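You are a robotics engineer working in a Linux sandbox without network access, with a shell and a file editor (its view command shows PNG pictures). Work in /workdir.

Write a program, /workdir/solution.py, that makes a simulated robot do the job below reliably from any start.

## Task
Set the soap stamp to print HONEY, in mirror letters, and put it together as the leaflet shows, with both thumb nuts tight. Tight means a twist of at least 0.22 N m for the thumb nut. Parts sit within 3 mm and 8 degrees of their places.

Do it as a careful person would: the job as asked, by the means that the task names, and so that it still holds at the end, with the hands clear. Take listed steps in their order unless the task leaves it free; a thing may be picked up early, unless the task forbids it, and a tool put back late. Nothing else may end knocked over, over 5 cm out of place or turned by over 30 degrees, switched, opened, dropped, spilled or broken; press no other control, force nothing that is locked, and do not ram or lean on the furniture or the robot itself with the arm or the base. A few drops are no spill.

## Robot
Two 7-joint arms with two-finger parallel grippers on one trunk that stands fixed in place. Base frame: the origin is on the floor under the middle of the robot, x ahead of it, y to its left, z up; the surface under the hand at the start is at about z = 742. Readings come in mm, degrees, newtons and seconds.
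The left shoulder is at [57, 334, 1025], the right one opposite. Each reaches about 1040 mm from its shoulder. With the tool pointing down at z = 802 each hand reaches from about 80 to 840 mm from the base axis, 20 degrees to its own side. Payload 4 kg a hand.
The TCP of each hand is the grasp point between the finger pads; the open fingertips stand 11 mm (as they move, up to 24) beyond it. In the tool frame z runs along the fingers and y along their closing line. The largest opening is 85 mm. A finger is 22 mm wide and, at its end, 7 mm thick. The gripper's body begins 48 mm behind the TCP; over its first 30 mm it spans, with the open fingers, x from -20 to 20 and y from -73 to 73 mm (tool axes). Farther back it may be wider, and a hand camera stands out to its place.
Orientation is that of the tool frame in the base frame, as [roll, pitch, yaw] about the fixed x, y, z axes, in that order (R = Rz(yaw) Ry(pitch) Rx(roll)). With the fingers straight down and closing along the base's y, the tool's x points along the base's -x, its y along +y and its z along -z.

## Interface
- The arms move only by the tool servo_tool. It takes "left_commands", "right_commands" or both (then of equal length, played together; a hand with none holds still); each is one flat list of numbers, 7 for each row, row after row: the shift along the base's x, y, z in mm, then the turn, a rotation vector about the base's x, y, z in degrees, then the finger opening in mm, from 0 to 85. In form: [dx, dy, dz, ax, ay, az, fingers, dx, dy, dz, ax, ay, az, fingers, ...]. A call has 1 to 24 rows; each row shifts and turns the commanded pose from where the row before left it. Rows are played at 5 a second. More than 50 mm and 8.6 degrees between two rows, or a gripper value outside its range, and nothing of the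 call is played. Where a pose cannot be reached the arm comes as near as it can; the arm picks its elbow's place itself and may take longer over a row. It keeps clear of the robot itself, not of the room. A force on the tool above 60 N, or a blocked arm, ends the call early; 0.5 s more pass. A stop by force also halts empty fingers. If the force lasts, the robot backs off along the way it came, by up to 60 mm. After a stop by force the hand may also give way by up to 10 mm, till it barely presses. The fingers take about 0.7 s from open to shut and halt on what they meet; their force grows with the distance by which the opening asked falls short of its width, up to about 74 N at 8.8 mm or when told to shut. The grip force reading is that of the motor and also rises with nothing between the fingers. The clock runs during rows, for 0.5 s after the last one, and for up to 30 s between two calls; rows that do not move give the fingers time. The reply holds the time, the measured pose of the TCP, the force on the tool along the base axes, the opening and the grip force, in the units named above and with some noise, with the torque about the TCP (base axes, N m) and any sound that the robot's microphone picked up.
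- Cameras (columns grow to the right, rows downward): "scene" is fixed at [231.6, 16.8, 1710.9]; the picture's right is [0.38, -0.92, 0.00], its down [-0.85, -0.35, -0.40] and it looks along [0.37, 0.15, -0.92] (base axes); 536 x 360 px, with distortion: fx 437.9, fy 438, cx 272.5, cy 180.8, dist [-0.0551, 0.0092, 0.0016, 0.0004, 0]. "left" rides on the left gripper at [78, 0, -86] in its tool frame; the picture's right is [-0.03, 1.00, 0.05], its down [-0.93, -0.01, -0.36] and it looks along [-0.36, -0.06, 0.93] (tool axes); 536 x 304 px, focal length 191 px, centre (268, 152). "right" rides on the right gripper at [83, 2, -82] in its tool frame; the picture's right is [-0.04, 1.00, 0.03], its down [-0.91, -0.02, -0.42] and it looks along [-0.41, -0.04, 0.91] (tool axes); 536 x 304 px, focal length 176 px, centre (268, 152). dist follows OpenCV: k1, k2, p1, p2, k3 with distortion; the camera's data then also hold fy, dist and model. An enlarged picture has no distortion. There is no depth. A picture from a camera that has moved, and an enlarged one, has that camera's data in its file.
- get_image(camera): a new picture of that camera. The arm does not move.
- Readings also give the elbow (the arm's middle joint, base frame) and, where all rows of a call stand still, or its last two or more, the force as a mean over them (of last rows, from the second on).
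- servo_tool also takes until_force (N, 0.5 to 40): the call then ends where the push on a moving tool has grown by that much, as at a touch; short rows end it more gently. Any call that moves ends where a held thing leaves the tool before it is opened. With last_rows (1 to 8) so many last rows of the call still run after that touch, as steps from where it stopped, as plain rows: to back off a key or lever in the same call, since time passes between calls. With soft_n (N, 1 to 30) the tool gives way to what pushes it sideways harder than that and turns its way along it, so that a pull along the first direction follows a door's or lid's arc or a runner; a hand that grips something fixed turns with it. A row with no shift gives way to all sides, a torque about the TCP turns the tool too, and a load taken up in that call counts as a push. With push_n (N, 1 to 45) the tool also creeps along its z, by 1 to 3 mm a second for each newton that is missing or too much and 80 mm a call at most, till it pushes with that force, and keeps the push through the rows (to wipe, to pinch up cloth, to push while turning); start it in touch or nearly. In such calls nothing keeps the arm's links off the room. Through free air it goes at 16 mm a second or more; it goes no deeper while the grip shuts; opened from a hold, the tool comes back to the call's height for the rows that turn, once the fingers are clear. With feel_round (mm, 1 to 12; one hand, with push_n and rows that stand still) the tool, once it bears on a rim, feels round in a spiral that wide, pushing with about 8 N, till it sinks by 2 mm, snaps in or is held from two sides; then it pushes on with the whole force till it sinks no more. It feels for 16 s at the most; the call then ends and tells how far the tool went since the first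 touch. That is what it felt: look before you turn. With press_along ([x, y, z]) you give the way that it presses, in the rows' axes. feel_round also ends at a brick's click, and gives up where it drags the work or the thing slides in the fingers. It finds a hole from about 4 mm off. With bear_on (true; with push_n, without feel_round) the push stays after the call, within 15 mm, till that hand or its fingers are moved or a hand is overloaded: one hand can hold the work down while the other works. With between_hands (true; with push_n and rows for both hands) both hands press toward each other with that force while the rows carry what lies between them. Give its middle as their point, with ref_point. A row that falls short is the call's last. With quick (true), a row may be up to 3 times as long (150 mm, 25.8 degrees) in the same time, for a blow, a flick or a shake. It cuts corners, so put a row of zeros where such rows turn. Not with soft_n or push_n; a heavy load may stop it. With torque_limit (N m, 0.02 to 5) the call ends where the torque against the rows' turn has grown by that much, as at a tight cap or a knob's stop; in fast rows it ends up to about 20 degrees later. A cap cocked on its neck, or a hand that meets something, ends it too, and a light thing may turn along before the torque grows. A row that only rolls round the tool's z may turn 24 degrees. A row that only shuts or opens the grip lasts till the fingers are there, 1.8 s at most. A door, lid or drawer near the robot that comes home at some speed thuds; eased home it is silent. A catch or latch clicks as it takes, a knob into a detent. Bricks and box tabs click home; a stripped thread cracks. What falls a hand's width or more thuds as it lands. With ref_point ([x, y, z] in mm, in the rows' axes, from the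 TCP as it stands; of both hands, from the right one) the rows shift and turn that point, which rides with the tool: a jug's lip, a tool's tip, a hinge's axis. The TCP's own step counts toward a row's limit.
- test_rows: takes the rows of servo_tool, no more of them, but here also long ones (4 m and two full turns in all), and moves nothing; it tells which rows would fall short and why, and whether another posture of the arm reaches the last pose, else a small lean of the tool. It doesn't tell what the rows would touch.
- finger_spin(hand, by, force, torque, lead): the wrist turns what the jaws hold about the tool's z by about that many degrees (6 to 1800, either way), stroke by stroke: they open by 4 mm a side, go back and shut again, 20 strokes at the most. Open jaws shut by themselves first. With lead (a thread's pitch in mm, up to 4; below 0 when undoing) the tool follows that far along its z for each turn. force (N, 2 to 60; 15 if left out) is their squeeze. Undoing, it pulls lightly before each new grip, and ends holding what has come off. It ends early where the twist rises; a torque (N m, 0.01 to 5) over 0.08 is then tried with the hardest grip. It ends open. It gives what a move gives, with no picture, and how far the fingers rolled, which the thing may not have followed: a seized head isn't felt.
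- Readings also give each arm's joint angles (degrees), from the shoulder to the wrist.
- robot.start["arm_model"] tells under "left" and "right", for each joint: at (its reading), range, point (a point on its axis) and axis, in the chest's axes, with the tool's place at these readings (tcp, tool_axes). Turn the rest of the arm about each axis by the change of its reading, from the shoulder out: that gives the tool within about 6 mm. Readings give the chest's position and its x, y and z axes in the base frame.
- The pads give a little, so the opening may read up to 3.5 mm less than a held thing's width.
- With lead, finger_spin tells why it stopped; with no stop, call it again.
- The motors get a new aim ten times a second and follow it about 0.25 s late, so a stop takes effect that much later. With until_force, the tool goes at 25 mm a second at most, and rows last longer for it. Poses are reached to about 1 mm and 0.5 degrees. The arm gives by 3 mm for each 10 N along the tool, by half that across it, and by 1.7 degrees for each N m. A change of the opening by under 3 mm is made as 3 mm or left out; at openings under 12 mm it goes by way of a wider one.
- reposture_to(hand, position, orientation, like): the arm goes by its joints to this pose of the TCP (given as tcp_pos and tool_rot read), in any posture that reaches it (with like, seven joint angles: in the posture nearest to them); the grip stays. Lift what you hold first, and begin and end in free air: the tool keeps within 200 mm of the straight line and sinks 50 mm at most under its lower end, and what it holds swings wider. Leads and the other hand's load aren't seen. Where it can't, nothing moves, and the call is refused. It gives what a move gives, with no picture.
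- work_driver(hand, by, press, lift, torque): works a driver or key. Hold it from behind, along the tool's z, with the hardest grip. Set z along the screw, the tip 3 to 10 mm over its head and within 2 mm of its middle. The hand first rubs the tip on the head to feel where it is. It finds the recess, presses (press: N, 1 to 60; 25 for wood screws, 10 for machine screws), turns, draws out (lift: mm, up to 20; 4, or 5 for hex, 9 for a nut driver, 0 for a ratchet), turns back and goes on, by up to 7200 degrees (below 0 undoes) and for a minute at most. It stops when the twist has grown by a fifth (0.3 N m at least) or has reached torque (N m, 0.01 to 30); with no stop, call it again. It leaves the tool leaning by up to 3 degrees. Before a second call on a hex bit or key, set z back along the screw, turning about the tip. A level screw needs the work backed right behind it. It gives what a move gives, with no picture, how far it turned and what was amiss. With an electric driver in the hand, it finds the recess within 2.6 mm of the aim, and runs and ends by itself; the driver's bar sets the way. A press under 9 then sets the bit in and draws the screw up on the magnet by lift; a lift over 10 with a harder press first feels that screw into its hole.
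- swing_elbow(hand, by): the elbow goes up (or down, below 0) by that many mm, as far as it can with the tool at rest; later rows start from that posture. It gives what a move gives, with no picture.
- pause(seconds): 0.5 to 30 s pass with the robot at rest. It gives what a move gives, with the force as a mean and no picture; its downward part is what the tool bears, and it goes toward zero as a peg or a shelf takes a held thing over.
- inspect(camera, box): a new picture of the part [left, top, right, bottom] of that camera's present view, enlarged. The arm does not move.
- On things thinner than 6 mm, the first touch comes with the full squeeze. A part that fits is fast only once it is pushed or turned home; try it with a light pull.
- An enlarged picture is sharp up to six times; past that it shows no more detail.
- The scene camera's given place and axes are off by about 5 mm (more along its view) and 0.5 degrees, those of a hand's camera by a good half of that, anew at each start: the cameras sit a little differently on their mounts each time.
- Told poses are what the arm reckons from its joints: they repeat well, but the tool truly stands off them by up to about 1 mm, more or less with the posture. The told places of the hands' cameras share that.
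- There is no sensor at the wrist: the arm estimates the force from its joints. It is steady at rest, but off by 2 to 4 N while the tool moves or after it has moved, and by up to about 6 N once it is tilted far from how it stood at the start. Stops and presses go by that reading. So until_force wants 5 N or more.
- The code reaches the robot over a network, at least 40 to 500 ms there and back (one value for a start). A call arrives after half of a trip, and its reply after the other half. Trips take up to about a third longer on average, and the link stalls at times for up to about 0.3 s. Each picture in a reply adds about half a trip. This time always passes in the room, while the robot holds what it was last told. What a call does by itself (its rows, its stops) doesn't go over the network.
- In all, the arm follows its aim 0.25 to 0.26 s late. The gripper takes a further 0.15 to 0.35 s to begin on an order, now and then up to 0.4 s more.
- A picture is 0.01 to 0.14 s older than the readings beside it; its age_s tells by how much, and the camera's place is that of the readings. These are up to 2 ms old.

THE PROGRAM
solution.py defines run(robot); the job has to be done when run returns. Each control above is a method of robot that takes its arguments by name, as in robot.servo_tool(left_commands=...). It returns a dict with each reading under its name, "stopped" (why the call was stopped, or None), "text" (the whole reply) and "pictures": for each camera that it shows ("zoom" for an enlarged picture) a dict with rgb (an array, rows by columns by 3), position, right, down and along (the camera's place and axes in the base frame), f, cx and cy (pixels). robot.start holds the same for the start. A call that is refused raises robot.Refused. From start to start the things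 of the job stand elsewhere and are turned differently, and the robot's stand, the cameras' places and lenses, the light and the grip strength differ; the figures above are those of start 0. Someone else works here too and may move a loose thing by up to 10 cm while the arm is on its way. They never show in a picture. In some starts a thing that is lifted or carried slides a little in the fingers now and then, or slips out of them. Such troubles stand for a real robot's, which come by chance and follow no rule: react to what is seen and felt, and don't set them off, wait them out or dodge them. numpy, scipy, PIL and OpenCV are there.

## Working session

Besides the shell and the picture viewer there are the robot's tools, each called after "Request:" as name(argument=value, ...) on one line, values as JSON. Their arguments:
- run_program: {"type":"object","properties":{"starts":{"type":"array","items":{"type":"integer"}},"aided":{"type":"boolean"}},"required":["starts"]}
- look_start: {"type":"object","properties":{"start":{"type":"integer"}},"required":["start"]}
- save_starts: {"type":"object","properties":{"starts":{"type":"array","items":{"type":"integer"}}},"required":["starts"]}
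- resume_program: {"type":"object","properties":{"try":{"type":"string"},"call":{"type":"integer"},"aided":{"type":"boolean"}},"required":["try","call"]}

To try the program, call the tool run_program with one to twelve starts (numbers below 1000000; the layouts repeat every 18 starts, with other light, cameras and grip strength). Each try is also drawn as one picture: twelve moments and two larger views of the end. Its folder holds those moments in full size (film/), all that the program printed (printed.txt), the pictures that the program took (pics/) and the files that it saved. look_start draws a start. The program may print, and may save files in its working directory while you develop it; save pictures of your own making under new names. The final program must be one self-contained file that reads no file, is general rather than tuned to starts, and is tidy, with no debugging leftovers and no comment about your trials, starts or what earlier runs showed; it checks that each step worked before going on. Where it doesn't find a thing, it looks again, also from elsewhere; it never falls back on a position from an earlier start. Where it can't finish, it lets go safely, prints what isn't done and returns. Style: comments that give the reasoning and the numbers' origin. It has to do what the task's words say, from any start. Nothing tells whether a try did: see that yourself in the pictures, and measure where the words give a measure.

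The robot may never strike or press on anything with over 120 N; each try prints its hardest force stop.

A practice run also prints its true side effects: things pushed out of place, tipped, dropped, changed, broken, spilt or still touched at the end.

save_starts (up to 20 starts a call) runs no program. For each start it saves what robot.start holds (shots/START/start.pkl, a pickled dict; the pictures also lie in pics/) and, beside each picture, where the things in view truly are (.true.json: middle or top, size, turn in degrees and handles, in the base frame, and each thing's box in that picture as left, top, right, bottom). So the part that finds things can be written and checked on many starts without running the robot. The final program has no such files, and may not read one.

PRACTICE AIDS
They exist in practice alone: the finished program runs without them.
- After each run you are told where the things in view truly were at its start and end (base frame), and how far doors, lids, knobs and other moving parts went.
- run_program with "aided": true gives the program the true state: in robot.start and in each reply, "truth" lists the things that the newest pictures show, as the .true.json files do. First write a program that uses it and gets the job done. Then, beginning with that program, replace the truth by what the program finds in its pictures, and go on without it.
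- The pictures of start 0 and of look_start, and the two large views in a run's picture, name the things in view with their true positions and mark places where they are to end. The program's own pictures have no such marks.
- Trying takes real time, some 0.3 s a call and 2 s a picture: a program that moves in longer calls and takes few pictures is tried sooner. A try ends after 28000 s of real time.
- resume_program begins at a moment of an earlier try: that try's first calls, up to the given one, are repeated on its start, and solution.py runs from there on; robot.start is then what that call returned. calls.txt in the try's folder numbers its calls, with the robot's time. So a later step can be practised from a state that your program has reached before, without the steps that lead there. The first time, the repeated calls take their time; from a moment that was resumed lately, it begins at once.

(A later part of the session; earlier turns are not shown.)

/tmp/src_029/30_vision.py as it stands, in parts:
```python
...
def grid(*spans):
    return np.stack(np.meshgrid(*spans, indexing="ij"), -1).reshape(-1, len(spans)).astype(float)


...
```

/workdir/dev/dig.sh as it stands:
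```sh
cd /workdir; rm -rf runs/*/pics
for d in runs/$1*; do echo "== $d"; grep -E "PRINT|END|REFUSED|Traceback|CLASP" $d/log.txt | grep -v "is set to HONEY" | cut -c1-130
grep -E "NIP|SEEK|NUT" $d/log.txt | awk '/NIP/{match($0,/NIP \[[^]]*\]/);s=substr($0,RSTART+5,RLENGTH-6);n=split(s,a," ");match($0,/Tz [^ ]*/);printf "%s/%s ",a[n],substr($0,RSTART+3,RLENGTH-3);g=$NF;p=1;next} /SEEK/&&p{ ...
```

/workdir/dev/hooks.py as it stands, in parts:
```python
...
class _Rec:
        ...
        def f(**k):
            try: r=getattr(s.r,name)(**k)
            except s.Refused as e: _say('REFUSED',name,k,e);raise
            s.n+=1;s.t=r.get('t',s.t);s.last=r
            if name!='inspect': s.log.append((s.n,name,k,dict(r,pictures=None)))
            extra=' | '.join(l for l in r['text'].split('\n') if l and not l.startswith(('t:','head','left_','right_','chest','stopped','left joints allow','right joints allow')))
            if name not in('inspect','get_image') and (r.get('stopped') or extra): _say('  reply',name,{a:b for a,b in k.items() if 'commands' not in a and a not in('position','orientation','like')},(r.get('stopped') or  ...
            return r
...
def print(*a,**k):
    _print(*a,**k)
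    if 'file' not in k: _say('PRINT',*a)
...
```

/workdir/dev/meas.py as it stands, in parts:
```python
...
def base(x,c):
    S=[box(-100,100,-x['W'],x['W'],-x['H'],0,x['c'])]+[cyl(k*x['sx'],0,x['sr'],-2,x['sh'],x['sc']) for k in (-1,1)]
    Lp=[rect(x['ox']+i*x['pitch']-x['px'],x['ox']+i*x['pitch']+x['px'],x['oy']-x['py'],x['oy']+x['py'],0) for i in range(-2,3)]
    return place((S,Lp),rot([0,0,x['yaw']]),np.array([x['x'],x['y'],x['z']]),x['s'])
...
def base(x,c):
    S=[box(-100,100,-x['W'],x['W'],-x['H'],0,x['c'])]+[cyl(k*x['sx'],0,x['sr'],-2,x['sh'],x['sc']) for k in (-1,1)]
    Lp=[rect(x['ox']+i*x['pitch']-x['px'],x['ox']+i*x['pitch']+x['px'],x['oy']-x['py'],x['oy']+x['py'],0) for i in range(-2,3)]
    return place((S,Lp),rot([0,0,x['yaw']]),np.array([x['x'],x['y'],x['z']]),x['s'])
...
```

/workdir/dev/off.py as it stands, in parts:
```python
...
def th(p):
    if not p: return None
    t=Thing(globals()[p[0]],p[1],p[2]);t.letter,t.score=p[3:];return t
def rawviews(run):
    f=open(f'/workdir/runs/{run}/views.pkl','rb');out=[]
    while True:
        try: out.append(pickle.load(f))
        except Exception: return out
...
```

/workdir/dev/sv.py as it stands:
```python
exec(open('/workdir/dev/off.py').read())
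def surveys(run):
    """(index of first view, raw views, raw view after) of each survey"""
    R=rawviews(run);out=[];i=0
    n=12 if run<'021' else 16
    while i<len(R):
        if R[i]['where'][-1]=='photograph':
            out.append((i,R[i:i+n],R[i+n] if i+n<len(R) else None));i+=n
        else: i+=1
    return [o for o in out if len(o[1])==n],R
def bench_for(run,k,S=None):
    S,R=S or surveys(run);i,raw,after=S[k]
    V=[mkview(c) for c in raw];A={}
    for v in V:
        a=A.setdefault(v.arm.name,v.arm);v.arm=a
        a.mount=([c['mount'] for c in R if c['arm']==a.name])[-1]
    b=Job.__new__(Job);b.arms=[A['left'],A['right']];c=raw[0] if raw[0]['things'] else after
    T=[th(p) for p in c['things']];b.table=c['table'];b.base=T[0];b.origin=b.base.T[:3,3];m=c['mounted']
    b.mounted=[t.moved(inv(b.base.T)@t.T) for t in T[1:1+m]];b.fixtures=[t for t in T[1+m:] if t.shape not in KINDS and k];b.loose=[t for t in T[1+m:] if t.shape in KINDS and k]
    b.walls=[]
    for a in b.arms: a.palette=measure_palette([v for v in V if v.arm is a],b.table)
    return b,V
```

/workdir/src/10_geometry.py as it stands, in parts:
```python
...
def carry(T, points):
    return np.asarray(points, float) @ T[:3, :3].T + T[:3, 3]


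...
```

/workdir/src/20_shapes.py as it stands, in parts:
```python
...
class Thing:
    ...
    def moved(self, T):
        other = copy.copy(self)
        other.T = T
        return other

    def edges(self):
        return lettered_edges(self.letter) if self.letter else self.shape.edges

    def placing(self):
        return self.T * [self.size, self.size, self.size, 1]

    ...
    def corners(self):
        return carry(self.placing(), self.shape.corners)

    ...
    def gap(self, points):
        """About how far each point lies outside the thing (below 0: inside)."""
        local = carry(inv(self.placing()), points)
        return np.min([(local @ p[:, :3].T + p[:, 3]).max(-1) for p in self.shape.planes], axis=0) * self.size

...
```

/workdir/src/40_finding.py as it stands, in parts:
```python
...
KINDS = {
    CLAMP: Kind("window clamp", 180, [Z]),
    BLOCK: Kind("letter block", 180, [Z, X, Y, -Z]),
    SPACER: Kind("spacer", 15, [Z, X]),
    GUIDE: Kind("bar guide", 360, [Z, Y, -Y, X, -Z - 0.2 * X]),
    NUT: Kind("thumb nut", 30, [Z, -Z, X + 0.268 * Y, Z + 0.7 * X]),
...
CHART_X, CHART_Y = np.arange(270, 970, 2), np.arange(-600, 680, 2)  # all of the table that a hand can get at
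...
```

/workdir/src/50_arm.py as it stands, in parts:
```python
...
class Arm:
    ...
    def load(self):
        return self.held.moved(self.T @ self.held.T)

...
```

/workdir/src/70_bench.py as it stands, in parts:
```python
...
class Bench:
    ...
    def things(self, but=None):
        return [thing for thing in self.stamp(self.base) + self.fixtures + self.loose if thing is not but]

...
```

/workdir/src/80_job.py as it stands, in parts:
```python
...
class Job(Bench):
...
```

Request:
run_program(starts=[73,74,75,76,77,78])

```text
start 73: the program ran to its end; ended at 2189 s after 2632 calls; force stops 0; side effects: none; picture: runs/039_start73/film.png
truly, at the start (base frame, mm): stamp base middle [670.0, 16.0, 781.0], turned 23.0 degrees; brass letter h block middle [559.0, 180.0, 761.0], turned -146.0 degrees; brass letter o block middle [763.0, 159.0, 756.0], turned 45.0 degrees; brass letter n block middle [640.0, 150.0, 767.0], turned 172.0 degrees; brass letter e block middle [776.0, 261.0, 767.0], turned -64.0 degrees; brass letter y block middle [783.0, 241.0, 767.0], turned 28.0 degrees; window clamp middle [698.0, -242.0, 775.0], turned 69.0 degrees; black spacer middle [662.0, -156.0, 764.0], turned 7.0 degrees; red bar guide middle [623.0, -186.0, 768.0], turned -58.0 degrees; black spacer middle [541.0, -243.0, 764.0], turned 130.0 degrees; red bar guide middle [619.0, -265.0, 768.0], turned -110.0 degrees; thumb nut middle [581.0, -126.0, 765.0], turned -15.0 degrees; thumb nut middle [610.0, -319.0, 765.0], turned 19.0 degrees; brass letter l block middle [618.0, 250.0, 776.0], turned 79.0 degrees; brass letter k block middle [628.0, 292.0, 776.0], turned -101.0 degrees; type board middle [670.0, 262.0, 757.0], turned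 -101.0 degrees
truly, at the end (base frame, mm): stamp base middle [635.0, 1.0, 781.0], turned 24.0 degrees; brass letter h block middle [605.0, -12.0, 781.0], turned -156.0 degrees; brass letter o block middle [620.0, -6.0, 781.0], turned 24.0 degrees; brass letter n block middle [635.0, 0.0, 781.0], turned -156.0 degrees; brass letter e block middle [650.0, 7.0, 781.0], turned -156.0 degrees; brass letter y block middle [664.0, 13.0, 781.0], turned -157.0 degrees; window clamp middle [635.0, 1.0, 791.0], turned 24.0 degrees; black spacer middle [562.0, -30.0, 778.0], turned 15.0 degrees; red bar guide middle [695.0, 27.0, 802.0], turned 23.0 degrees; black spacer middle [707.0, 32.0, 778.0], turned 138.0 degrees; red bar guide middle [574.0, -26.0, 802.0], turned -156.0 degrees; thumb nut middle [581.0, -126.0, 765.0], turned -15.0 degrees; thumb nut middle [610.0, -319.0, 765.0], turned 19.0 degrees; brass letter k block middle [628.0, 292.0, 776.0], turned -101.0 degrees; brass letter l block middle [618.0, 250.0, 776.0], turned 79.0 degrees; type board middle [670.0, 262.0, 757.0], turned -101.0 degrees
Looking again: the letter block Y has slipped out of the fingers.
Looking again: no hand can take the letter block O to its place.
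Looking again: no hand can take the letter block O to its place.
Looking again: the leaflet or a board cannot be made out.
Looking again: no hand can take the thumb nut to its place.
Looking again: no hand can take the thumb nut to its place.
Looking again: no hand can take the thumb nut to its place.
Looking again: no hand can take the thumb nut to its place.
Looking again: no hand can take the thumb nut to its place.
Looking again: no hand can take the thumb nut to its place.
Looking again: no hand can take the thumb nut to its place.
Not done: thumb nut, thumb nut.

start 74: the program ran to its end; ended at 1355 s after 841 calls; force stops 0; side effects: none; picture: runs/039_start74/film.png
truly, at the start (base frame, mm): stamp base middle [552.0, 1.0, 760.0], turned 17.0 degrees; brass letter h block middle [660.0, 156.0, 748.0], turned 178.0 degrees; brass letter o block middle [739.0, 260.0, 748.0], turned -67.0 degrees; brass letter n block middle [703.0, 146.0, 748.0], turned -134.0 degrees; brass letter e block middle [586.0, 323.0, 756.0], turned -103.0 degrees; brass letter y block middle [711.0, 217.0, 748.0], turned -111.0 degrees; window clamp middle [668.0, -221.0, 756.0], turned 102.0 degrees; black spacer middle [524.0, -179.0, 746.0], turned -57.0 degrees; red bar guide middle [583.0, -153.0, 749.0], turned 107.0 degrees; black spacer middle [520.0, -225.0, 746.0], turned 32.0 degrees; red bar guide middle [584.0, -277.0, 749.0], turned -133.0 degrees; thumb nut middle [508.0, -126.0, 747.0], turned 100.0 degrees; thumb nut middle [713.0, -207.0, 742.0], turned -137.0 degrees; brass letter l block middle [573.0, 249.0, 756.0], turned 80.0 degrees; brass letter k block middle [579.0, 286.0, 756.0], turned -100.0 degrees; type board middle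 [618.0, 260.0, 739.0], turned -100.0 degrees
truly, at the end (base frame, mm): stamp base middle [552.0, 2.0, 760.0], turned 13.0 degrees; brass letter h block middle [525.0, -4.0, 760.0], turned -167.0 degrees; brass letter o block middle [539.0, -1.0, 760.0], turned 13.0 degrees; brass letter n block middle [552.0, 2.0, 760.0], turned -167.0 degrees; brass letter e block middle [566.0, 5.0, 760.0], turned -167.0 degrees; brass letter y block middle [580.0, 9.0, 760.0], turned -167.0 degrees; window clamp middle [552.0, 2.0, 769.0], turned 13.0 degrees; black spacer middle [620.0, 18.0, 757.0], turned -62.0 degrees; red bar guide middle [496.0, -11.0, 778.0], turned -167.0 degrees; black spacer middle [485.0, -14.0, 757.0], turned 40.0 degrees; red bar guide middle [609.0, 15.0, 778.0], turned 14.0 degrees; thumb nut middle [620.0, 18.0, 788.0], turned 148.0 degrees; thumb nut middle [484.0, -14.0, 788.0], turned -4.0 degrees; brass letter k block middle [579.0, 286.0, 756.0], turned -100.0 degrees; brass letter l block middle [573.0, 249.0, 756.0], turned 80.0 degrees; type board middle [618.0, 260.0, 739.0], turned -100.0 degrees
The stamp is set to HONEY and both nuts are tight.

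start 75: the program ran to its end; ended at 1042 s after 1494 calls; force stops 0; side effects: none; picture: runs/039_start75/film.png
truly, at the start (base frame, mm): stamp base middle [664.0, -10.0, 767.0], turned -1.0 degrees; brass letter h block middle [768.0, 142.0, 755.0], turned 2.0 degrees; brass letter o block middle [547.0, 279.0, 746.0], turned 3.0 degrees; brass letter n block middle [633.0, 128.0, 756.0], turned -107.0 degrees; brass letter e block middle [614.0, 276.0, 763.0], turned 92.0 degrees; brass letter y block middle [752.0, 228.0, 755.0], turned 64.0 degrees; window clamp middle [733.0, -247.0, 763.0], turned 96.0 degrees; black spacer middle [575.0, -228.0, 753.0], turned 77.0 degrees; red bar guide middle [654.0, -183.0, 756.0], turned -81.0 degrees; black spacer middle [591.0, -293.0, 753.0], turned 7.0 degrees; red bar guide middle [650.0, -283.0, 756.0], turned -94.0 degrees; thumb nut middle [605.0, -175.0, 754.0], turned -130.0 degrees; thumb nut middle [557.0, -335.0, 754.0], turned 128.0 degrees; brass letter l block middle [616.0, 202.0, 763.0], turned 92.0 degrees; brass letter k block middle [615.0, 239.0, 763.0], turned -88.0 degrees; type board middle [657.0, 222.0, 747.0], turned -88.0 degrees
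truly, at the end (base frame, mm): stamp base middle [664.0, -10.0, 767.0], turned -1.0 degrees; brass letter h block middle [768.0, 142.0, 755.0], turned 2.0 degrees; brass letter o block middle [678.0, -10.0, 768.0], turned 179.0 degrees; brass letter n block middle [664.0, -10.0, 768.0], turned -1.0 degrees; brass letter e block middle [650.0, -10.0, 768.0], turned -1.0 degrees; brass letter y block middle [636.0, -9.0, 768.0], turned -1.0 degrees; window clamp middle [733.0, -247.0, 763.0], turned 96.0 degrees; black spacer middle [575.0, -228.0, 753.0], turned 77.0 degrees; red bar guide middle [654.0, -183.0, 756.0], turned -81.0 degrees; black spacer middle [591.0, -293.0, 753.0], turned 7.0 degrees; red bar guide middle [650.0, -283.0, 756.0], turned -94.0 degrees; thumb nut middle [605.0, -175.0, 754.0], turned -130.0 degrees; thumb nut middle [557.0, -335.0, 754.0], turned 128.0 degrees; brass letter k block middle [615.0, 239.0, 763.0], turned -88.0 degrees; brass letter l block middle [616.0, 202.0, 763.0], turned 92.0 degrees; type board middle [657.0, 222.0, 747.0], turned -88.0 degrees
Looking again: no hand can take the letter block H to its place.
Looking again: no hand can take the letter block H to its place.
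Looking again: no hand can take the letter block H to its place.
Looking again: no hand can take the letter block H to its place.
Looking again: no hand can take the letter block H to its place.
Looking again: no hand can take the letter block H to its place.
Looking again: no hand can take the letter block H to its place.
Not done: letter block H, spacer, spacer, window clamp, bar guide, bar guide, thumb nut, thumb nut.

start 76: the program ran to its end; ended at 1465 s after 918 calls; force stops 0; side effects: none; picture: runs/039_start76/film.png
truly, at the start (base frame, mm): stamp base middle [575.0, 112.0, 775.0], turned 146.0 degrees; brass letter h block middle [763.0, 365.0, 763.0], turned -7.0 degrees; brass letter o block middle [731.0, 230.0, 763.0], turned 61.0 degrees; brass letter n block middle [618.0, 238.0, 763.0], turned -113.0 degrees; brass letter e block middle [684.0, 242.0, 763.0], turned -62.0 degrees; brass letter y block middle [744.0, 315.0, 763.0], turned -56.0 degrees; window clamp middle [652.0, -172.0, 772.0], turned 76.0 degrees; black spacer middle [504.0, -121.0, 761.0], turned 94.0 degrees; red bar guide middle [585.0, -98.0, 764.0], turned -135.0 degrees; black spacer middle [618.0, -15.0, 753.0], turned -44.0 degrees; red bar guide middle [569.0, -186.0, 764.0], turned 140.0 degrees; thumb nut middle [520.0, -65.0, 762.0], turned -119.0 degrees; thumb nut middle [552.0, -238.0, 762.0], turned -82.0 degrees; fittings board middle [600.0, -149.0, 757.0], turned -97.0 degrees; brass letter l block middle [592.0, 400.0, 771.0], turned 27.0 degrees; type board middle [629.0, 371.0, 754.0], turned -153.0 degrees
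truly, at the end (base frame, mm): stamp base middle [574.0, 111.0, 775.0], turned 145.0 degrees; brass letter h block middle [597.0, 94.0, 776.0], turned -35.0 degrees; brass letter o block middle [586.0, 103.0, 776.0], turned -35.0 degrees; brass letter n block middle [574.0, 111.0, 776.0], turned -35.0 degrees; brass letter e block middle [562.0, 119.0, 776.0], turned -35.0 degrees; brass letter y block middle [551.0, 128.0, 776.0], turned -35.0 degrees; window clamp middle [575.0, 111.0, 784.0], turned -35.0 degrees; black spacer middle [632.0, 70.0, 773.0], turned 115.0 degrees; red bar guide middle [526.0, 145.0, 794.0], turned 145.0 degrees; black spacer middle [516.0, 152.0, 773.0], turned -39.0 degrees; red bar guide middle [623.0, 77.0, 794.0], turned -35.0 degrees; thumb nut middle [632.0, 70.0, 804.0], turned -37.0 degrees; thumb nut middle [516.0, 152.0, 804.0], turned -2.0 degrees; brass letter l block middle [592.0, 400.0, 771.0], turned 27.0 degrees; brass letter k block middle [626.0, 418.0, 771.0], turned -153.0 degrees; type board middle [629.0, 371.0, 754.0], turned -153.0 degrees
The stamp is set to HONEY and both nuts are tight.

start 77: the program ran to its end; ended at 1671 s after 1040 calls; force stops 0; side effects: none; picture: runs/039_start77/film.png
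truly, at the start (base frame, mm): stamp base middle [650.0, 107.0, 770.0], turned -151.0 degrees; brass letter h block middle [752.0, 210.0, 758.0], turned -94.0 degrees; brass letter o block middle [722.0, 359.0, 758.0], turned 137.0 degrees; brass letter n block middle [630.0, 209.0, 758.0], turned 95.0 degrees; brass letter e block middle [573.0, 355.0, 766.0], turned 103.0 degrees; brass letter y block middle [748.0, 305.0, 758.0], turned -16.0 degrees; window clamp middle [757.0, -186.0, 765.0], turned 96.0 degrees; black spacer middle [622.0, -156.0, 755.0], turned -62.0 degrees; red bar guide middle [695.0, -164.0, 759.0], turned -73.0 degrees; black spacer middle [786.0, -29.0, 748.0], turned -113.0 degrees; red bar guide middle [689.0, -242.0, 759.0], turned 38.0 degrees; thumb nut middle [653.0, -43.0, 749.0], turned -93.0 degrees; thumb nut middle [616.0, -228.0, 757.0], turned 95.0 degrees; fittings board middle [696.0, -191.0, 751.0], turned -92.0 degrees; brass letter l block middle [590.0, 281.0, 766.0], turned 103.0 degrees; brass letter k block middle [582.0, 318.0, 766.0], turned -77.0 degrees
truly, at the end (base frame, mm): stamp base middle [649.0, 107.0, 770.0], turned -151.0 degrees; brass letter h block middle [624.0, 93.0, 771.0], turned 29.0 degrees; brass letter o block middle [636.0, 100.0, 771.0], turned -151.0 degrees; brass letter n block middle [649.0, 107.0, 771.0], turned -151.0 degrees; brass letter e block middle [661.0, 114.0, 771.0], turned -151.0 degrees; brass letter y block middle [674.0, 121.0, 771.0], turned -151.0 degrees; window clamp middle [649.0, 107.0, 779.0], turned 29.0 degrees; black spacer middle [587.0, 73.0, 768.0], turned -49.0 degrees; red bar guide middle [700.0, 135.0, 789.0], turned 30.0 degrees; black spacer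 middle [711.0, 141.0, 768.0], turned -114.0 degrees; red bar guide middle [597.0, 79.0, 789.0], turned -150.0 degrees; thumb nut middle [711.0, 141.0, 799.0], turned -39.0 degrees; thumb nut middle [587.0, 73.0, 799.0], turned 118.0 degrees; brass letter k block middle [582.0, 318.0, 766.0], turned -77.0 degrees; brass letter l block middle [590.0, 281.0, 766.0], turned 103.0 degrees; type board middle [628.0, 309.0, 749.0], turned -77.0 degrees
Looking again: the thumb nut is not where it should be.
The stamp is set to HONEY and both nuts are tight.

start 78: the program ran to its end; ended at 1507 s after 800 calls; force stops 0; side effects: none; picture: runs/039_start78/film.png
truly, at the start (base frame, mm): stamp base middle [624.0, 67.0, 773.0], turned 129.0 degrees; brass letter h block middle [762.0, 269.0, 760.0], turned 15.0 degrees; brass letter o block middle [732.0, 184.0, 760.0], turned -149.0 degrees; brass letter n block middle [769.0, 188.0, 760.0], turned 175.0 degrees; brass letter e block middle [571.0, 193.0, 760.0], turned 60.0 degrees; brass letter y block middle [683.0, 296.0, 768.0], turned -77.0 degrees; window clamp middle [707.0, -213.0, 770.0], turned 87.0 degrees; black spacer middle [640.0, -96.0, 758.0], turned 74.0 degrees; red bar guide middle [636.0, -158.0, 761.0], turned -10.0 degrees; black spacer middle [545.0, -188.0, 758.0], turned 3.0 degrees; red bar guide middle [627.0, -217.0, 761.0], turned 127.0 degrees; thumb nut middle [591.0, -89.0, 759.0], turned -146.0 degrees; thumb nut middle [541.0, -128.0, 759.0], turned 138.0 degrees; brass letter l block middle [607.0, 259.0, 768.0], turned 103.0 degrees; brass letter k block middle [598.0, 297.0, 768.0], turned -77.0 degrees; type board middle [645.0, 288.0, 751.0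], turned -77.0 degrees
truly, at the end (base frame, mm): stamp base middle [625.0, 67.0, 773.0], turned 129.0 degrees; brass letter h block middle [643.0, 44.0, 773.0], turned -52.0 degrees; brass letter o block middle [633.0, 55.0, 773.0], turned 128.0 degrees; brass letter n block middle [624.0, 67.0, 773.0], turned 129.0 degrees; brass letter e block middle [615.0, 78.0, 773.0], turned -52.0 degrees; brass letter y block middle [606.0, 90.0, 773.0], turned -52.0 degrees; window clamp middle [625.0, 66.0, 782.0], turned 129.0 degrees; black spacer middle [670.0, 11.0, 770.0], turned 82.0 degrees; red bar guide middle [587.0, 114.0, 792.0], turned 128.0 degrees; black spacer middle [580.0, 123.0, 770.0], turned 12.0 degrees; red bar guide middle [663.0, 19.0, 792.0], turned -51.0 degrees; thumb nut middle [670.0, 10.0, 801.0], turned -163.0 degrees; thumb nut middle [580.0, 123.0, 801.0], turned 161.0 degrees; brass letter k block middle [598.0, 297.0, 768.0], turned -77.0 degrees; brass letter l block middle [607.0, 259.0, 768.0], turned 103.0 degrees; type board middle [645.0, 288.0, 751.0], turned -77.0 degrees
The stamp is set to HONEY and both nuts are tight.
```

```bash
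cd /workdir && bash dev/dig.sh 039; cat dev/g7.py; cat dev/g10.py; grep -E "PLAN|STOCK|CLASP|SEEK d .*max [0-9][0-9]" runs/039_start73/log.txt | cut -c1-190; echo; grep -E "PLAN|STOCK|CLASP" runs/039_start75/log.txt | cut -c1-190
```

```text
== runs/039_start73
[292 300 v36] PRINT Looking again: the letter block Y has slipped out of the fingers.
[590 583 v73] PRINT Looking again: no hand can take the letter block O to its place.
[771 676 v89] PRINT Looking again: no hand can take the letter block O to its place.
[951 796 v105] PRINT Looking again: the leaflet or a board cannot be made out.
[1306 1224 v151]   CLASP right 7.9/7.8 F 38.7 tilt 0 [595.7 -16.7 813.8]
[1551 1509 v187] PRINT Looking again: no hand can take the thumb nut to its place.
[1732 1601 v203] PRINT Looking again: no hand can take the thumb nut to its place.
[1912 1719 v219] PRINT Looking again: no hand can take the thumb nut to its place.
[2092 1835 v235] PRINT Looking again: no hand can take the thumb nut to its place.
[2272 1954 v251] PRINT Looking again: no hand can take the thumb nut to its place.
[2452 2072 v267] PRINT Looking again: no hand can take the thumb nut to its place.
[2632 2189 v283] PRINT Looking again: no hand can take the thumb nut to its place.
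[2632 2189 v283] PRINT Not done: thumb nut, thumb nut.
[2632 2189 v283] END real 2515 cpu 570 mem 456
== runs/039_start74
[841 1355 v113] END real 1909 cpu 83 mem 533
-26.2/0.55 -0.7/0.2 turn -2.2; wound 2086.0 grip 75.8
-26.2/0.67 -1./-0.06 turn -2.; wound 2061.0 grip 75.9
== runs/039_start75
[413 423 v57] PRINT Looking again: no hand can take the letter block H to its place.
[594 508 v73] PRINT Looking again: no hand can take the letter block H to its place.
[774 608 v89] PRINT Looking again: no hand can take the letter block H to its place.
[954 715 v105] PRINT Looking again: no hand can take the letter block H to its place.
[1134 824 v121] PRINT Looking again: no hand can take the letter block H to its place.
[1314 933 v137] PRINT Looking again: no hand can take the letter block H to its place.
[1494 1042 v153] PRINT Looking again: no hand can take the letter block H to its place.
[1494 1042 v153] PRINT Not done: letter block H, spacer, spacer, window clamp, bar guide, bar guide, thumb nut, thumb nut.
[1494 1042 v153] END real 1259 cpu 295 mem 448
== runs/039_start76
[753 971 v99]   CLASP right 48.0/47.8 F 85.4 tilt 0 [573.  108.5 798.3]
[767 991 v100]   CLASP right 6.8/7.5 F 78.3 tilt 40 [634.1  63.5 822. ]
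[872 1370 v109]   CLASP left 47.6/47.8 F 85.0 tilt 0 [578.1 115.3 797.4]
[886 1391 v110]   CLASP left 27.6/27.7 F 25.4 tilt 40 [514.7 157.7 825. ]
[918 1465 v111] END real 2781 cpu 93 mem 556
-26./0.31 -5.1/0.45 -0.5/0.02 turn -4.; 79.9/0.12 0./0.13 -26.2/0.48 -0.6/-0.14 turn 0.; wound 2463.0 grip 87.9
-26.4/0.26 -4.9/0.35 -0.7/0.24 turn -6.; 80.1/0.04 -0./0.04 -25.9/0.49 -0.8/0.3 turn 0.; wound 2453.0 grip 88.1
== runs/039_start77
[782 1196 v107] PRINT Looking again: the thumb nut is not where it should be.
[1040 1671 v131] END real 2209 cpu 125 mem 557
-25.9/0.39 -0.8/0.48 turn -0.; wound 2446.0 grip 71.2
-26.4/0.54 -0.5/0.68 turn 0.; wound 2457.0 grip 71.2
== runs/039_start78
[800 1506 v107] END real 1953 cpu 90 mem 492
-25.7/0.58 -0.9/0.24 turn 0.; wound 2121.0 grip 68.7
-25.9/0.48 -0.5/0.24 turn 0.; wound 2102.0 grip 68.9
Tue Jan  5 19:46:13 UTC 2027
exec(open('/workdir/dev/sv.py').read())
for a in sys.argv[1:]:
    run,k=a.split(':');k=int(k);b,V=bench_for(run,k);t0=time.time()
    st,L=pickle.load(open(f'/workdir/runs/{run}/rec.pkl','rb'));seat=SEATS[len(b.mounted)]
    b.take_stock(V,[],seat);print(a,named(seat),'%.0f s'%(time.time()-t0))
    for t in b.fixtures+b.loose:
        if t.shape is seat.shape or t.shape not in KINDS: print('   ',ds(t),'%.1f'%(t.bottom()-b.table))
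    w=b.arms[0].wall;b.arms=Job(types.SimpleNamespace(start=st)).arms;b.arms[0].wall=w
    try:
        p,r=b.choose(seat,[t for t in b.loose if fits(t,seat)] or [t for t in b.loose if t.shape is seat.shape and not t.letter])
        print('  PLAN',r.arm.name,ds(p),'->',ds(r.target),[round(angle((t.T@r.grasp.T)[:3,2],-Z)) for t in (r.part,r.target)],carry(r.grasp.T,Z*fingertip(r.grasp.width)),r.final)
    except Setback as e: print(e)
# replan every step of recorded runs with grounded things
exec(open('/workdir/dev/sv.py').read())
for run in sys.argv[1:]:
    R=rawviews(run);st,L=pickle.load(open(f'/workdir/runs/{run}/rec.pkl','rb'));j=Job(types.SimpleNamespace(start=st));out=[]
    for i,c in enumerate(R):
        if c['where'][-2:]!=['pick','examine'] or R[i-1]['where']==c['where']: continue
        T=[th(p) for p in c['things']];m=c['mounted'];j.table=c['table'];j.base=T[0];j.mounted=[t.moved(inv(j.base.T)@t.T) for t in T[1:1+m]]
        j.fixtures=[t for t in T[1+m:] if t.shape not in KINDS];j.fixtures[1].size/=.94;j.arms[0].wall=j.fixtures[0].corners()[:,1].max()+240
        j.fixtures[:2]=map(j.grounded,j.fixtures[:2]);j.loose=[j.grounded(t) for t in T[1+m:] if t.shape in KINDS];j.tried=();seat=SEATS[m]
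        P=grid(CHART_X,CHART_Y,[j.table+1]);j.wood=np.all([f.gap(P)>0 for f in j.fixtures]+[P[:,0]>350],0).reshape(len(CHART_X),-1)
        try:
            p,r=j.choose(seat,[t for t in j.loose if fits(t,seat)] or [t for t in j.loose if t.shape is seat.shape and not t.letter])
            out.append('%s%s:%.1f'%(p.letter or SN[p.shape][:2].lower(),'' if fits(p,seat) else '!',r.grasp.cost))
        except Setback as e: out.append('NONE@%d'%i)
    print(run,' '.join(out),flush=True)
[208 130 v21] STOCK table 749.5 size 1.067 wall 614
[208 130 v21] NOPLAN Y [783.4 241.1 768.2] y27.3 t0.0 s0.51
[208 130 v21] PLAN left E [775.9 261.6 768.2] y-62.3 t0.0 s0.55 -> E [450.    0.  768.2] y-60.0 t0.0 s0.55 w17.1 tilt 15/15 tip [ 0.8  0.  25.7] final
[240 212 v27] PLAN left Y [783.4 241.1 768.2] y27.3 t0.0 s0.51 -> Y [396.   64.  768.2] y-120.0 t0.0 s0.51 w23.5 tilt 15/15 tip [ 0.8  0.  14. ] 
[275 268 v33] PLAN right Y [395.8  63.9 768.2] y-120.2 t0.0 s0.62 -> Y [699.2  28.7 781.3] y-156.7 t0.0 s0.00 w23.5 tilt 15/15 tip [-0.8  0.  14. ] final
[474 396 v52] STOCK table 749.5 size 1.067 wall 614
[474 396 v52] PLAN left Y [421.2  43.4 761.3] y-133.5 t90.0 s0.69 -> Y [699.   28.8 781.3] y-156.6 t0.0 s0.00 w14.9 tilt 30/60 tip [ 0.  -0.9 17.6] final
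[512 475 v59] PLAN left E [450.   -0.7 768.2] y-59.9 t0.0 s0.70 -> E [684.5  22.4 781.3] y-156.6 t0.0 s0.00 w17.1 tilt 0/0 tip [ 4.7  0.  23.7] final
[551 531 v66] PLAN left N [640.4 150.5 768.2] y171.6 t0.0 s0.76 -> N [670.3  15.6 781.3] y-156.7 t0.0 s0.00 w17.1 tilt 0/0 tip [ 4.7  0.  23.7] final
[590 583 v73] NOPLAN O [763.  159.8 757. ] y-113.9 t90.0 s0.73
[771 676 v89] STOCK table 749.5 size 1.067 wall 614
[771 676 v89] NOPLAN O [763.  159.5 757. ] y-36.5 t90.0 s0.53
[1131 914 v121] STOCK table 749.5 size 1.067 wall 613
[1131 914 v121] PLAN left block [558.5 180.3 762.6] y40.2 t102.4 s0.68 -> block [450.   0. 757.] y0.0 t90.0 s0.68 w23.5 tilt 30/0 tip [-1.1  0.  17.1] 
[1167 993 v127] PLAN left block [762.8 159.8 757. ] y-67.1 t90.0 s0.60 -> block [412.  74. 757.] y0.0 t90.0 s0.60 w23.5 tilt 15/15 tip [ 3.1  0.  17.9] 
[1200 1045 v133] PLAN left block [412.4  74.1 757. ] y-161.8 t90.0 s0.59 -> block [412.   74.  768.2] y60.0 t0.0 s0.59 w23.5 tilt 30/60 tip [ 0.9  0.  17.6] final
[1207 1053 v135] PLAN right O [412.5  73.9 757. ] y-161.8 t90.0 s0.59 -> O [655.1   9.4 781.3] y-156.7 t0.0 s0.00 w17.1 tilt 60/30 tip [ 3.5  0.  25.5] final
[1247 1117 v142] PLAN left block [450.4  -1.3 757. ] y-28.0 t90.0 s0.53 -> block [450.    0.  768.2] y-120.0 t0.0 s0.53 w23.5 tilt 30/60 tip [-0.9  0.  17.6] final
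[1255 1138 v144] PLAN right H [450.4  -1.9 757. ] y-28.0 t90.0 s0.54 -> H [639.6   2.6 781.3] y23.2 t0.0 s0.00 w23.5 tilt 45/45 tip [-0.8  0.  17.8] final
[1306 1224 v151]   CLASP right 7.9/7.8 F 38.7 tilt 0 [595.7 -16.7 813.8]
[1319 1238 v152]   SEEK d [-33.8 -14.1   0.2] 2.90 max 36.8
[1319 1238 v152] PLAN right spacer [ 541.7 -242.3  764.5] y-150.0 t0.0 s0.51 -> spacer [706.7  32.2 777.8] y-141.5 t0.0 s0.00 w21.3 tilt 15/15 tip [-5.8  0.   4.6] final
[1358 1292 v159] PLAN right spacer [ 661.9 -155.9  764.5] y-148.7 t180.0 s0.51 -> spacer [561.5 -30.8 777.8] y-141.7 t180.0 s0.00 w21.3 tilt 0/0 tip [ 0.   0.  10.7] final
[1400 1340 v166] PLAN right clamp [ 698.  -241.4  775.2] y69.5 t0.0 s0.55 -> clamp [634.2   0.5 790.6] y23.4 t0.0 s0.00 w53.3 tilt 0/0 tip [ 0.   0.  -3.2] final
[1460 1396 v173] PLAN right guide [ 623.6 -185.2  768.2] y-58.4 t0.0 s0.72 -> guide [695.   26.9 801.8] y23.4 t0.0 s0.00 w38.4 tilt 15/15 tip [-14.3   0.    7.9] final
[1502 1454 v180] PLAN right guide [ 619.6 -264.6  768.2] y-110.1 t0.0 s0.70 -> guide [573.6 -25.6 801.8] y-156.5 t0.0 s0.00 w38.4 tilt 0/0 tip [-13.9   0.    6.4] final
[1551 1509 v187] NOPLAN nut [ 610.  -318.4  766.1] y19.3 t0.0 s0.69
[1551 1509 v187] NOPLAN nut [ 581.  -126.   766.1] y15.3 t0.0 s0.67
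[1732 1601 v203] STOCK table 749.5 size 1.067 wall 614
[1732 1601 v203] NOPLAN nut [ 610.  -318.4  766.1] y18.6 t0.0 s0.69
[1732 1601 v203] NOPLAN nut [ 580.9 -125.8  766.1] y15.8 t0.0 s0.64
[1912 1719 v219] STOCK table 749.5 size 1.067 wall 613
[1912 1719 v219] NOPLAN nut [ 609.7 -318.5  766.1] y19.1 t0.0 s0.67
[1912 1719 v219] NOPLAN nut [ 580.8 -126.   766.1] y15.3 t0.0 s0.64
[2092 1835 v235] STOCK table 749.5 size 1.067 wall 614
[2092 1835 v235] NOPLAN nut [ 610.  -318.2  766.1] y15.7 t0.0 s0.66
[2092 1835 v235] NOPLAN nut [ 581.3 -125.6  766.1] y14.2 t0.0 s0.66
[2272 1954 v251] STOCK table 749.5 size 1.067 wall 613
[2272 1954 v251] NOPLAN nut [ 609.7 -318.2  766.1] y18.6 t0.0 s0.74
[2272 1954 v251] NOPLAN nut [ 581.  -125.8  766.1] y16.5 t0.0 s0.70
[2452 2072 v267] STOCK table 749.5 size 1.067 wall 613
[2452 2072 v267] NOPLAN nut [ 610.1 -318.6  766.1] y18.9 t0.0 s0.69
[2452 2072 v267] NOPLAN nut [ 581.1 -125.8  766.1] y14.3 t0.0 s0.68
[2632 2189 v283] STOCK table 749.5 size 1.067 wall 614
[2632 2189 v283] NOPLAN nut [ 609.9 -318.   766.1] y-5.8 t0.0 s0.68
[2632 2189 v283] NOPLAN nut [ 581.2 -125.8  766.1] y14.3 t0.0 s0.62

[212 118 v21] STOCK table 740.3 size 0.925 wall 548
[212 118 v21] PLAN left Y [751.3 228.5 756.5] y64.9 t0.0 s0.66 -> Y [636.8  -8.6 767.9] y-1.3 t0.0 s0.00 w14.8 tilt 0/0 tip [ 0.   0.  20.5] final
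[251 195 v28] PLAN left E [614.1 275.6 763.9] y92.1 t0.0 s0.53 -> E [650.2  -8.8 767.9] y-1.2 t0.0 s0.00 w14.8 tilt 0/0 tip [ 4.7  0.  20.5] final
[292 244 v35] PLAN left N [633.2 127.7 756.5] y72.7 t0.0 s0.66 -> N [664.2  -9.4 767.9] y178.8 t0.0 s0.00 w14.8 tilt 0/0 tip [-4.7  0.  20.5] final
[330 297 v42] PLAN right block [547.7 279.4 746.8] y-173.2 t90.0 s0.51 -> block [450.    0.  756.5] y-30.0 t0.0 s0.51 w20.3 tilt 30/60 tip [ 0.8  0.  15.3] final
[338 315 v44] PLAN right O [546.5 280.  746.8] y-173.8 t90.0 s0.54 -> O [450.    0.  756.5] y-60.0 t0.0 s0.54 w20.3 tilt 30/60 tip [ 0.8  0.  15.3] 
[374 365 v50] PLAN left O [450.1   0.5 756.5] y-59.5 t0.0 s0.62 -> O [677.8  -9.2 767.9] y-1.1 t0.0 s0.00 w14.8 tilt 7/7 tip [ 5.2  0.  21.1] final
[413 423 v57] NOPLAN H [767.4 142.6 756.5] y2.1 t0.0 s0.55
[594 508 v73] STOCK table 740.3 size 0.925 wall 548
[594 508 v73] NOPLAN H [767.3 142.6 756.5] y2.1 t0.0 s0.69
[774 608 v89] STOCK table 740.3 size 0.925 wall 548
[774 608 v89] NOPLAN H [767.5 142.7 756.5] y2.3 t0.0 s0.63
[954 715 v105] STOCK table 740.3 size 0.925 wall 548
[954 715 v105] NOPLAN H [767.8 142.4 756.5] y1.4 t0.0 s0.69
[1134 824 v121] STOCK table 740.3 size 0.925 wall 548
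[1134 824 v121] NOPLAN H [767.2 142.8 756.5] y2.3 t0.0 s0.61
[1314 933 v137] STOCK table 740.3 size 0.925 wall 548
[1314 933 v137] NOPLAN H [767.5 142.6 756.5] y1.9 t0.0 s0.63
[1494 1042 v153] STOCK table 740.3 size 0.925 wall 547
[1494 1042 v153] NOPLAN H [767.6 142.5 756.5] y-178.8 t0.0 s0.64
```

```bash
cd /workdir && cat dev/sv.py; cat > dev/st.py <<'E'
# job state from a recorded view
exec(open('/workdir/dev/sv.py').read())
def job_at(run,i):
    R=rawviews(run);st,L=pickle.load(open(f'/workdir/runs/{run}/rec.pkl','rb'));j=Job(types.SimpleNamespace(start=st));c=R[i]
    T=[th(p) for p in c['things']];m=c['mounted'];j.table=c['table'];j.base=T[0];j.mounted=[t.moved(inv(j.base.T)@t.T) for t in T[1:1+m]]
    j.origin=j.base.T[:3,3].copy()
    j.fixtures=[t for t in T[1+m:] if t.shape not in KINDS];j.arms[0].wall=j.fixtures[0].corners()[:,1].max()+240
    j.loose=[t for t in T[1+m:] if t.shape in KINDS];j.tried=()
    P=grid(CHART_X,CHART_Y,[j.table+1]);j.wood=np.all([f.gap(P)>0 for f in j.fixtures]+[P[:,0]>350],0).reshape(len(CHART_X),-1)
    return j,st
def plan_png(j,path='/tmp/a.png',extra=()):
    im=np.full((1000,1300,3),255,np.uint8)
    for t in j.things()+list(extra):
        p=carry(t.placing(),t.shape.edges[:,0]) if len(t.shape.edges) else t.corners()
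        for x,y,z in p: cv2.circle(im,(int(750-1.5*y),int(1450-1.5*x)),1,(0,0,255) if t in extra else (int(np.clip((z-j.table)*1.5,0,255)),80,0),-1)
    cv2.imwrite(path,im);return im
E
python - <<'E'
exec(open('/workdir/dev/st.py').read())
j,st=job_at('039_start73',150)
print(j.arms[0].links,j.arms[0].shoulder,st['arm_model']['left']['range'])
a=plan_png(j)
j,st=job_at('039_start75',58)
b=plan_png(j)
cv2.imwrite('/tmp/a.png',np.vstack([a[:750],b[:750]]))
E
cat src/20_shapes.py
```

```text
exec(open('/workdir/dev/off.py').read())
def surveys(run):
    """(index of first view, raw views, raw view after) of each survey"""
    R=rawviews(run);out=[];i=0
    n=12 if run<'021' else 16
    while i<len(R):
        if R[i]['where'][-1]=='photograph':
            out.append((i,R[i:i+n],R[i+n] if i+n<len(R) else None));i+=n
        else: i+=1
    return [o for o in out if len(o[1])==n],R
def bench_for(run,k,S=None):
    S,R=S or surveys(run);i,raw,after=S[k]
    V=[mkview(c) for c in raw];A={}
    for v in V:
        a=A.setdefault(v.arm.name,v.arm);v.arm=a
        a.mount=([c['mount'] for c in R if c['arm']==a.name])[-1]
    b=Job.__new__(Job);b.arms=[A['left'],A['right']];c=raw[0] if raw[0]['things'] else after
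    T=[th(p) for p in c['things']];b.table=c['table'];b.base=T[0];b.origin=b.base.T[:3,3];m=c['mounted']
    b.mounted=[t.moved(inv(b.base.T)@t.T) for t in T[1:1+m]];b.fixtures=[t for t in T[1+m:] if t.shape not in KINDS and k];b.loose=[t for t in T[1+m:] if t.shape in KINDS and k]
    b.walls=[]
    for a in b.arms: a.palette=measure_palette([v for v in V if v.arm is a],b.table)
    return b,V
[420.78 314.41 309.5 ] [  59.9  330.  1024.8] [[-175.0, 175.0], [-126.0, 126.0], [-175.0, 175.0], [2.0, 145.0], [-175.0, 175.0], [-117.0, 117.0], [-175.0, 175.0]]
# ---------------------------------------------------------------------------
# Shapes. All measures were taken from enlarged pictures, for a base 200 mm
# long; the kit's actual size is one common factor, found anew on the base.
# ---------------------------------------------------------------------------

COLOURS = 6
BLACK, BRASS, RED, BLUE, GREY, NOT_WOOD = range(COLOURS)


def ring(x, radius, z, corners=24):
    a = np.arange(corners) * 2 * np.pi / corners
    return np.c_[x + radius * np.cos(a), radius * np.sin(a), np.full(corners, z)]


def oblong(x, half_x, half_y, z):
    return np.array([[-1, -1, 0], [1, -1, 0], [1, 1, 0], [-1, 1, 0]]) * [half_x, half_y, 0] + [x, 0, z]


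def box(xs, ys, zs, chamfer=0):
    """Corners of a box; a single number n stands for the span from -n to n."""
    corners = np.array(list(itertools.product(*[(-s, s) if np.isscalar(s) else s for s in (xs, ys, zs)])))
    inward = np.sign(corners.mean(0) - corners) * chamfer
    return np.unique(np.vstack([corners + inward * (1 - axis) for axis in (X, Y, Z)]), axis=0)


def drum(x, radius, bottom, top, chamfer=0, corners=24):
    levels = {(radius - chamfer, bottom), (radius, bottom + chamfer), (radius, top - chamfer), (radius - chamfer, top)}
    return np.vstack([ring(x, r, z, corners) for r, z in sorted(levels)])


def dotted(a, b, spacing):
    count = max(1, round(norm(b - a) / spacing))
    return a + np.outer((np.arange(count) + 0.5) / count, b - a)


class Shape:
    """Convex solids (colour, corners) and marks (polygons, such as the rims of holes).

    edges: rows of point, direction and the normals of the two faces that meet there.
    skin: rows of point and normal, evenly spread over the solids; colours goes with it.
    """

    def __init__(self, solids, marks=(), spacing=1.5):
        self.corners = np.vstack([corners for _, corners in solids])
        self.middle = (self.corners.min(0) + self.corners.max(0)) / 2
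        self.radius = norm(self.corners - self.middle, axis=1).max()
        self.planes, edges, skin = [], [], {}
        for colour, corners in solids:
            hull = ConvexHull(corners)
            normals = hull.equations[:, :3]
            self.planes.append(np.unique(hull.equations.round(5), axis=0))
            for i, triangle in enumerate([] if colour is None else corners[hull.simplices]):
                for k, j in enumerate(hull.neighbors[i]):
                    a, b = np.delete(triangle, k, axis=0)
                    if j > i and normals[i] @ normals[j] < 0.999:
                        edges += [(p, unit(b - a), normals[i], normals[j]) for p in dotted(a, b, spacing)]
                for end in dotted(*triangle[1:], spacing):
                    for p in dotted(triangle[0], end, spacing):
                        skin[tuple(p // (2 * spacing))] = (p, normals[i]), colour
        for mark in marks:
            for a, b in zip(mark, np.roll(mark, 1, axis=0)):
                edges += [(p, unit(b - a), Z, -Z) for p in dotted(a, b, spacing)]
        self.edges = np.array(edges)
        self.skin, self.colours = map(np.array, zip(*skin.values()))


STUD_X, STUD_TOP, STUD_WIDTH, POCKET_PITCH, BASE_TOP = 74, 60, 7.8, 15, 20
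STUD_TIPS = [ring(x, 3, STUD_TOP) for x in (-STUD_X, STUD_X)]
STUDS = [(GREY, np.r_[drum(tip[:, 0].mean(), STUD_WIDTH / 2, BASE_TOP - 2, STUD_TOP - 2), tip]) for tip in STUD_TIPS]
POCKETS = [oblong(i * POCKET_PITCH, 6.25 - c, 8.25 - c, BASE_TOP - c) for i in range(-2, 3) for c in (0, 1)]
BASE = Shape([(GREY, box(100, 40, (0, BASE_TOP), 1))] + STUDS, POCKETS, 2)
BASE_DETAILS = Shape(STUDS, POCKETS + STUD_TIPS, 1.2)  # truer to fit than the outline, whose chamfer is hard to see
BLOCK = Shape([(BRASS, box(5, 7, (0, 9), 0.5)), (BRASS, box(7, 11, (8, 21), 0.8)),
               (BLACK, box(6.5, 8, (20, 33), 0.5)), (None, box(5.2, 6.9, (32, 35)))],
              [oblong(0, 6.5, 8, 21), oblong(0, 6.2, 7.7, 33)])
SPACER = Shape([(BLACK, drum(0, 10, 0, 13, 0.5))], [ring(0, 5, z) for z in (0, 13)])
CLAMP = Shape([(GREY, box(95, 25, (0, 6), 0.5))]
              + [(GREY, box((46 * i, 90 * i), (18.3 * j, 24.6 * j), (5, 11), 0.5)) for i in (-1, 1) for j in (-1, 1)],
              [mark for z in (0, 6) for mark in (oblong(0, 38.9, 9.5, z), ring(-STUD_X, 5, z), ring(STUD_X, 5, z))], 2)
GUIDE = Shape([(RED, box((-36, 12), 18, (0, 11.5), 0.5)), (RED, box((-36, -30), 18, (0, 20), 0.5))],
              [ring(0, 5, z) for z in (0, 11.5)]
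              + [np.array([(-30, -17.5, 11.5), (-30, 17.5, 11.5), (-30, 17.5, 19.7), (-30, -17.5, 19.7)])])
NUT_WIDTH = 29  # across its flats
NUT = Shape([(BRASS, drum(0, 15, 5, 16, 0.5, corners=12)), (BRASS, drum(0, 9, 0, 6))],
            [ring(0, 4.3, z) for z in (0, 16)])
FITTINGS_BOARD = Shape([(BLUE, box(105, 110.5, (0, 8)))]
                       + [(BLUE, box((50 * i, 59 * i), (28, 85), (7, 20))) for i in (-1, 1)], spacing=4)
TYPE_BOARD = Shape([(BLUE, box(90, 85, (0, 8))), (BLUE, box(86, 77, (7, 16)))], spacing=4)
LEAFLET = Shape([(NOT_WOOD, carry(pose(Z * 4, Y * -60), box((0, 308), 215, (-4, 0)))),
                 (None, box((2, 205), 212, (0, 2)))], spacing=8)


# Centre lines of the mirrored letters, as seen from above with the block's y pointing up the page.
# On the block they span 8 x 11.4 mm, and the strokes are 2.6 mm wide.
STROKES = {
    "H": [[(-1, -1), (-1, 1)], [(1, -1), (1, 1)], [(-1, 0), (1, 0)]],
    "O": [[(np.cos(a), np.sin(a)) for a in np.linspace(0, 2 * np.pi, 17)]],
    "N": [[(1, -1), (1, 1), (-1, -1), (-1, 1)]],
    "E": [[(-1, 1), (1, 1), (1, -1), (-1, -1)], [(1, 0), (-0.6, 0)]],
    "Y": [[(-1, 1), (0, 0), (1, 1)], [(0, 0), (0, -1)]],
    "K": [[(1, -1), (1, 1)], [(-1, 1), (1, 0), (-1, -1)]],
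    "L": [[(1, 1), (1, -1), (-1, -1)]],
}


def strokes(letter):
    return [pair for line in STROKES[letter]
            for pair in itertools.pairwise(np.array([(4 * x, 5.7 * y, 35) for x, y in line]))]


def from_strokes(letter, points):
    """How far each point is from the letter's centre lines."""
    ink = np.vstack([dotted(a, b, 0.3) for a, b in strokes(letter)])
    return distance.cdist(points[:, :2], ink[:, :2]).min(1)


@functools.cache
def lettered_edges(letter):
    sides = np.array([(p + side * np.cross(Z, unit(b - a)), unit(b - a), Z, -Z)
                      for a, b in strokes(letter) for p in dotted(a, b, 1.5) for side in (-1.3, 1.3)])
    return np.r_[BLOCK.edges, sides[from_strokes(letter, sides[:, 0]) > 1.2]]


class Thing:
    """A shape at a pose."""

    def __init__(self, shape, T, size=1.0):
        self.shape, self.T, self.size = shape, T, size
        self.letter, self.score = None, 0.0

    def moved(self, T):
        other = copy.copy(self)
        other.T = T
        return other

    def edges(self):
        return lettered_edges(self.letter) if self.letter else self.shape.edges

    def placing(self):
        return self.T * [self.size, self.size, self.size, 1]

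    def at(self, local):
        """The pose of a frame that is given in the shape's own measures."""
        return pose(carry(self.placing(), local[:3, 3]) - carry(self.T, local[:3, 3])) @ self.T @ local

    def corners(self):
        return carry(self.placing(), self.shape.corners)

    def middle(self):
        return carry(self.placing(), self.shape.middle)

    def bottom(self):
        return self.corners()[:, 2].min()

    def gap(self, points):
        """About how far each point lies outside the thing (below 0: inside)."""
        local = carry(inv(self.placing()), points)
        return np.min([(local @ p[:, :3].T + p[:, 3]).max(-1) for p in self.shape.planes], axis=0) * self.size

    def struck(self, points, eye):
        """Where the eye's line to each point first meets the thing: from 0 (at the point, or nowhere) to 1."""
        back = inv(self.placing())
        points, eye = carry(back, points), carry(back, eye)
        first = np.zeros(len(points))
        for p in self.shape.planes:
            closing = p[:, :3] @ (eye - points).T + 1e-9
            crossing = -(p[:, :3] @ points.T + p[:, 3:] + 0.05) / closing
            enters = np.where(closing < 0, crossing, 0).max(0, initial=0)
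            leaves = np.where(closing > 0, crossing, 1).min(0, initial=1)
            first = np.maximum(first, leaves * (enters < leaves))
        return first

    def hides(self, points, eye):
        return self.struck(points, eye) > 0


def pad_layer(inner, outer):
    """A slice of the finger pad: 21.8 x 37.4 mm, the tip's corners rounded by 4.7."""
    bow = [(6.21 + 4.7 * np.cos(a), 4.7 * np.sin(a) - 4.7) for a in np.linspace(0, np.pi / 2, 6)]
    return np.array([(side * x, y, z) for x, z in bow + [(10.91, -37.35)] for side in (-1, 1) for y in (inner, outer)])


# A finger's origin is at the tip of its gripping face; its y points outward.
PAD = Shape([(BLACK, pad_layer(-0.08, 1.49)), (GREY, pad_layer(0, 6.55))], spacing=1.2)
KNUCKLE = Shape([(BLACK, box(7.5, (6, 13.5), (-40, -6))), (BLACK, box(15, (2, 22), (-50, -36))),
                 (BLACK, box(20, (2, 33), (-62, -44)))], spacing=3)
PALM = Shape([(BLACK, box(20, 68, (-100, -48))), (BLACK, drum(0, 38, -170, -99, corners=12)),
              (BLACK, box((-55, -30), 16, (-118, -80))), (GREY, box((0, 78), 44, (-161, -137))),
              (BLACK, box((58, 102), 20, (-116, -77), 6)), (GREY, drum(0, 48, -350, -170, corners=12))], spacing=6)
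# All that a hand sweeps as it turns about its fingertips, and 15 mm more.
SWEEP = Shape([(BLACK, drum(0, 120, -200, -85)), (BLACK, drum(0, 85, -390, -55))], spacing=50)


def fingertip(opening):
    """How far the tips stand beyond the TCP: each finger swings on a link 57.5 mm long."""
    return np.sqrt(57.49 ** 2 - (opening / 2 - 5.7) ** 2) - 33.4


def fingers(shape, T, opening):
    return [Thing(shape, T @ turned(Z * turn) @ pose([0, opening / 2, fingertip(opening)])) for turn in (0, 180)]
```

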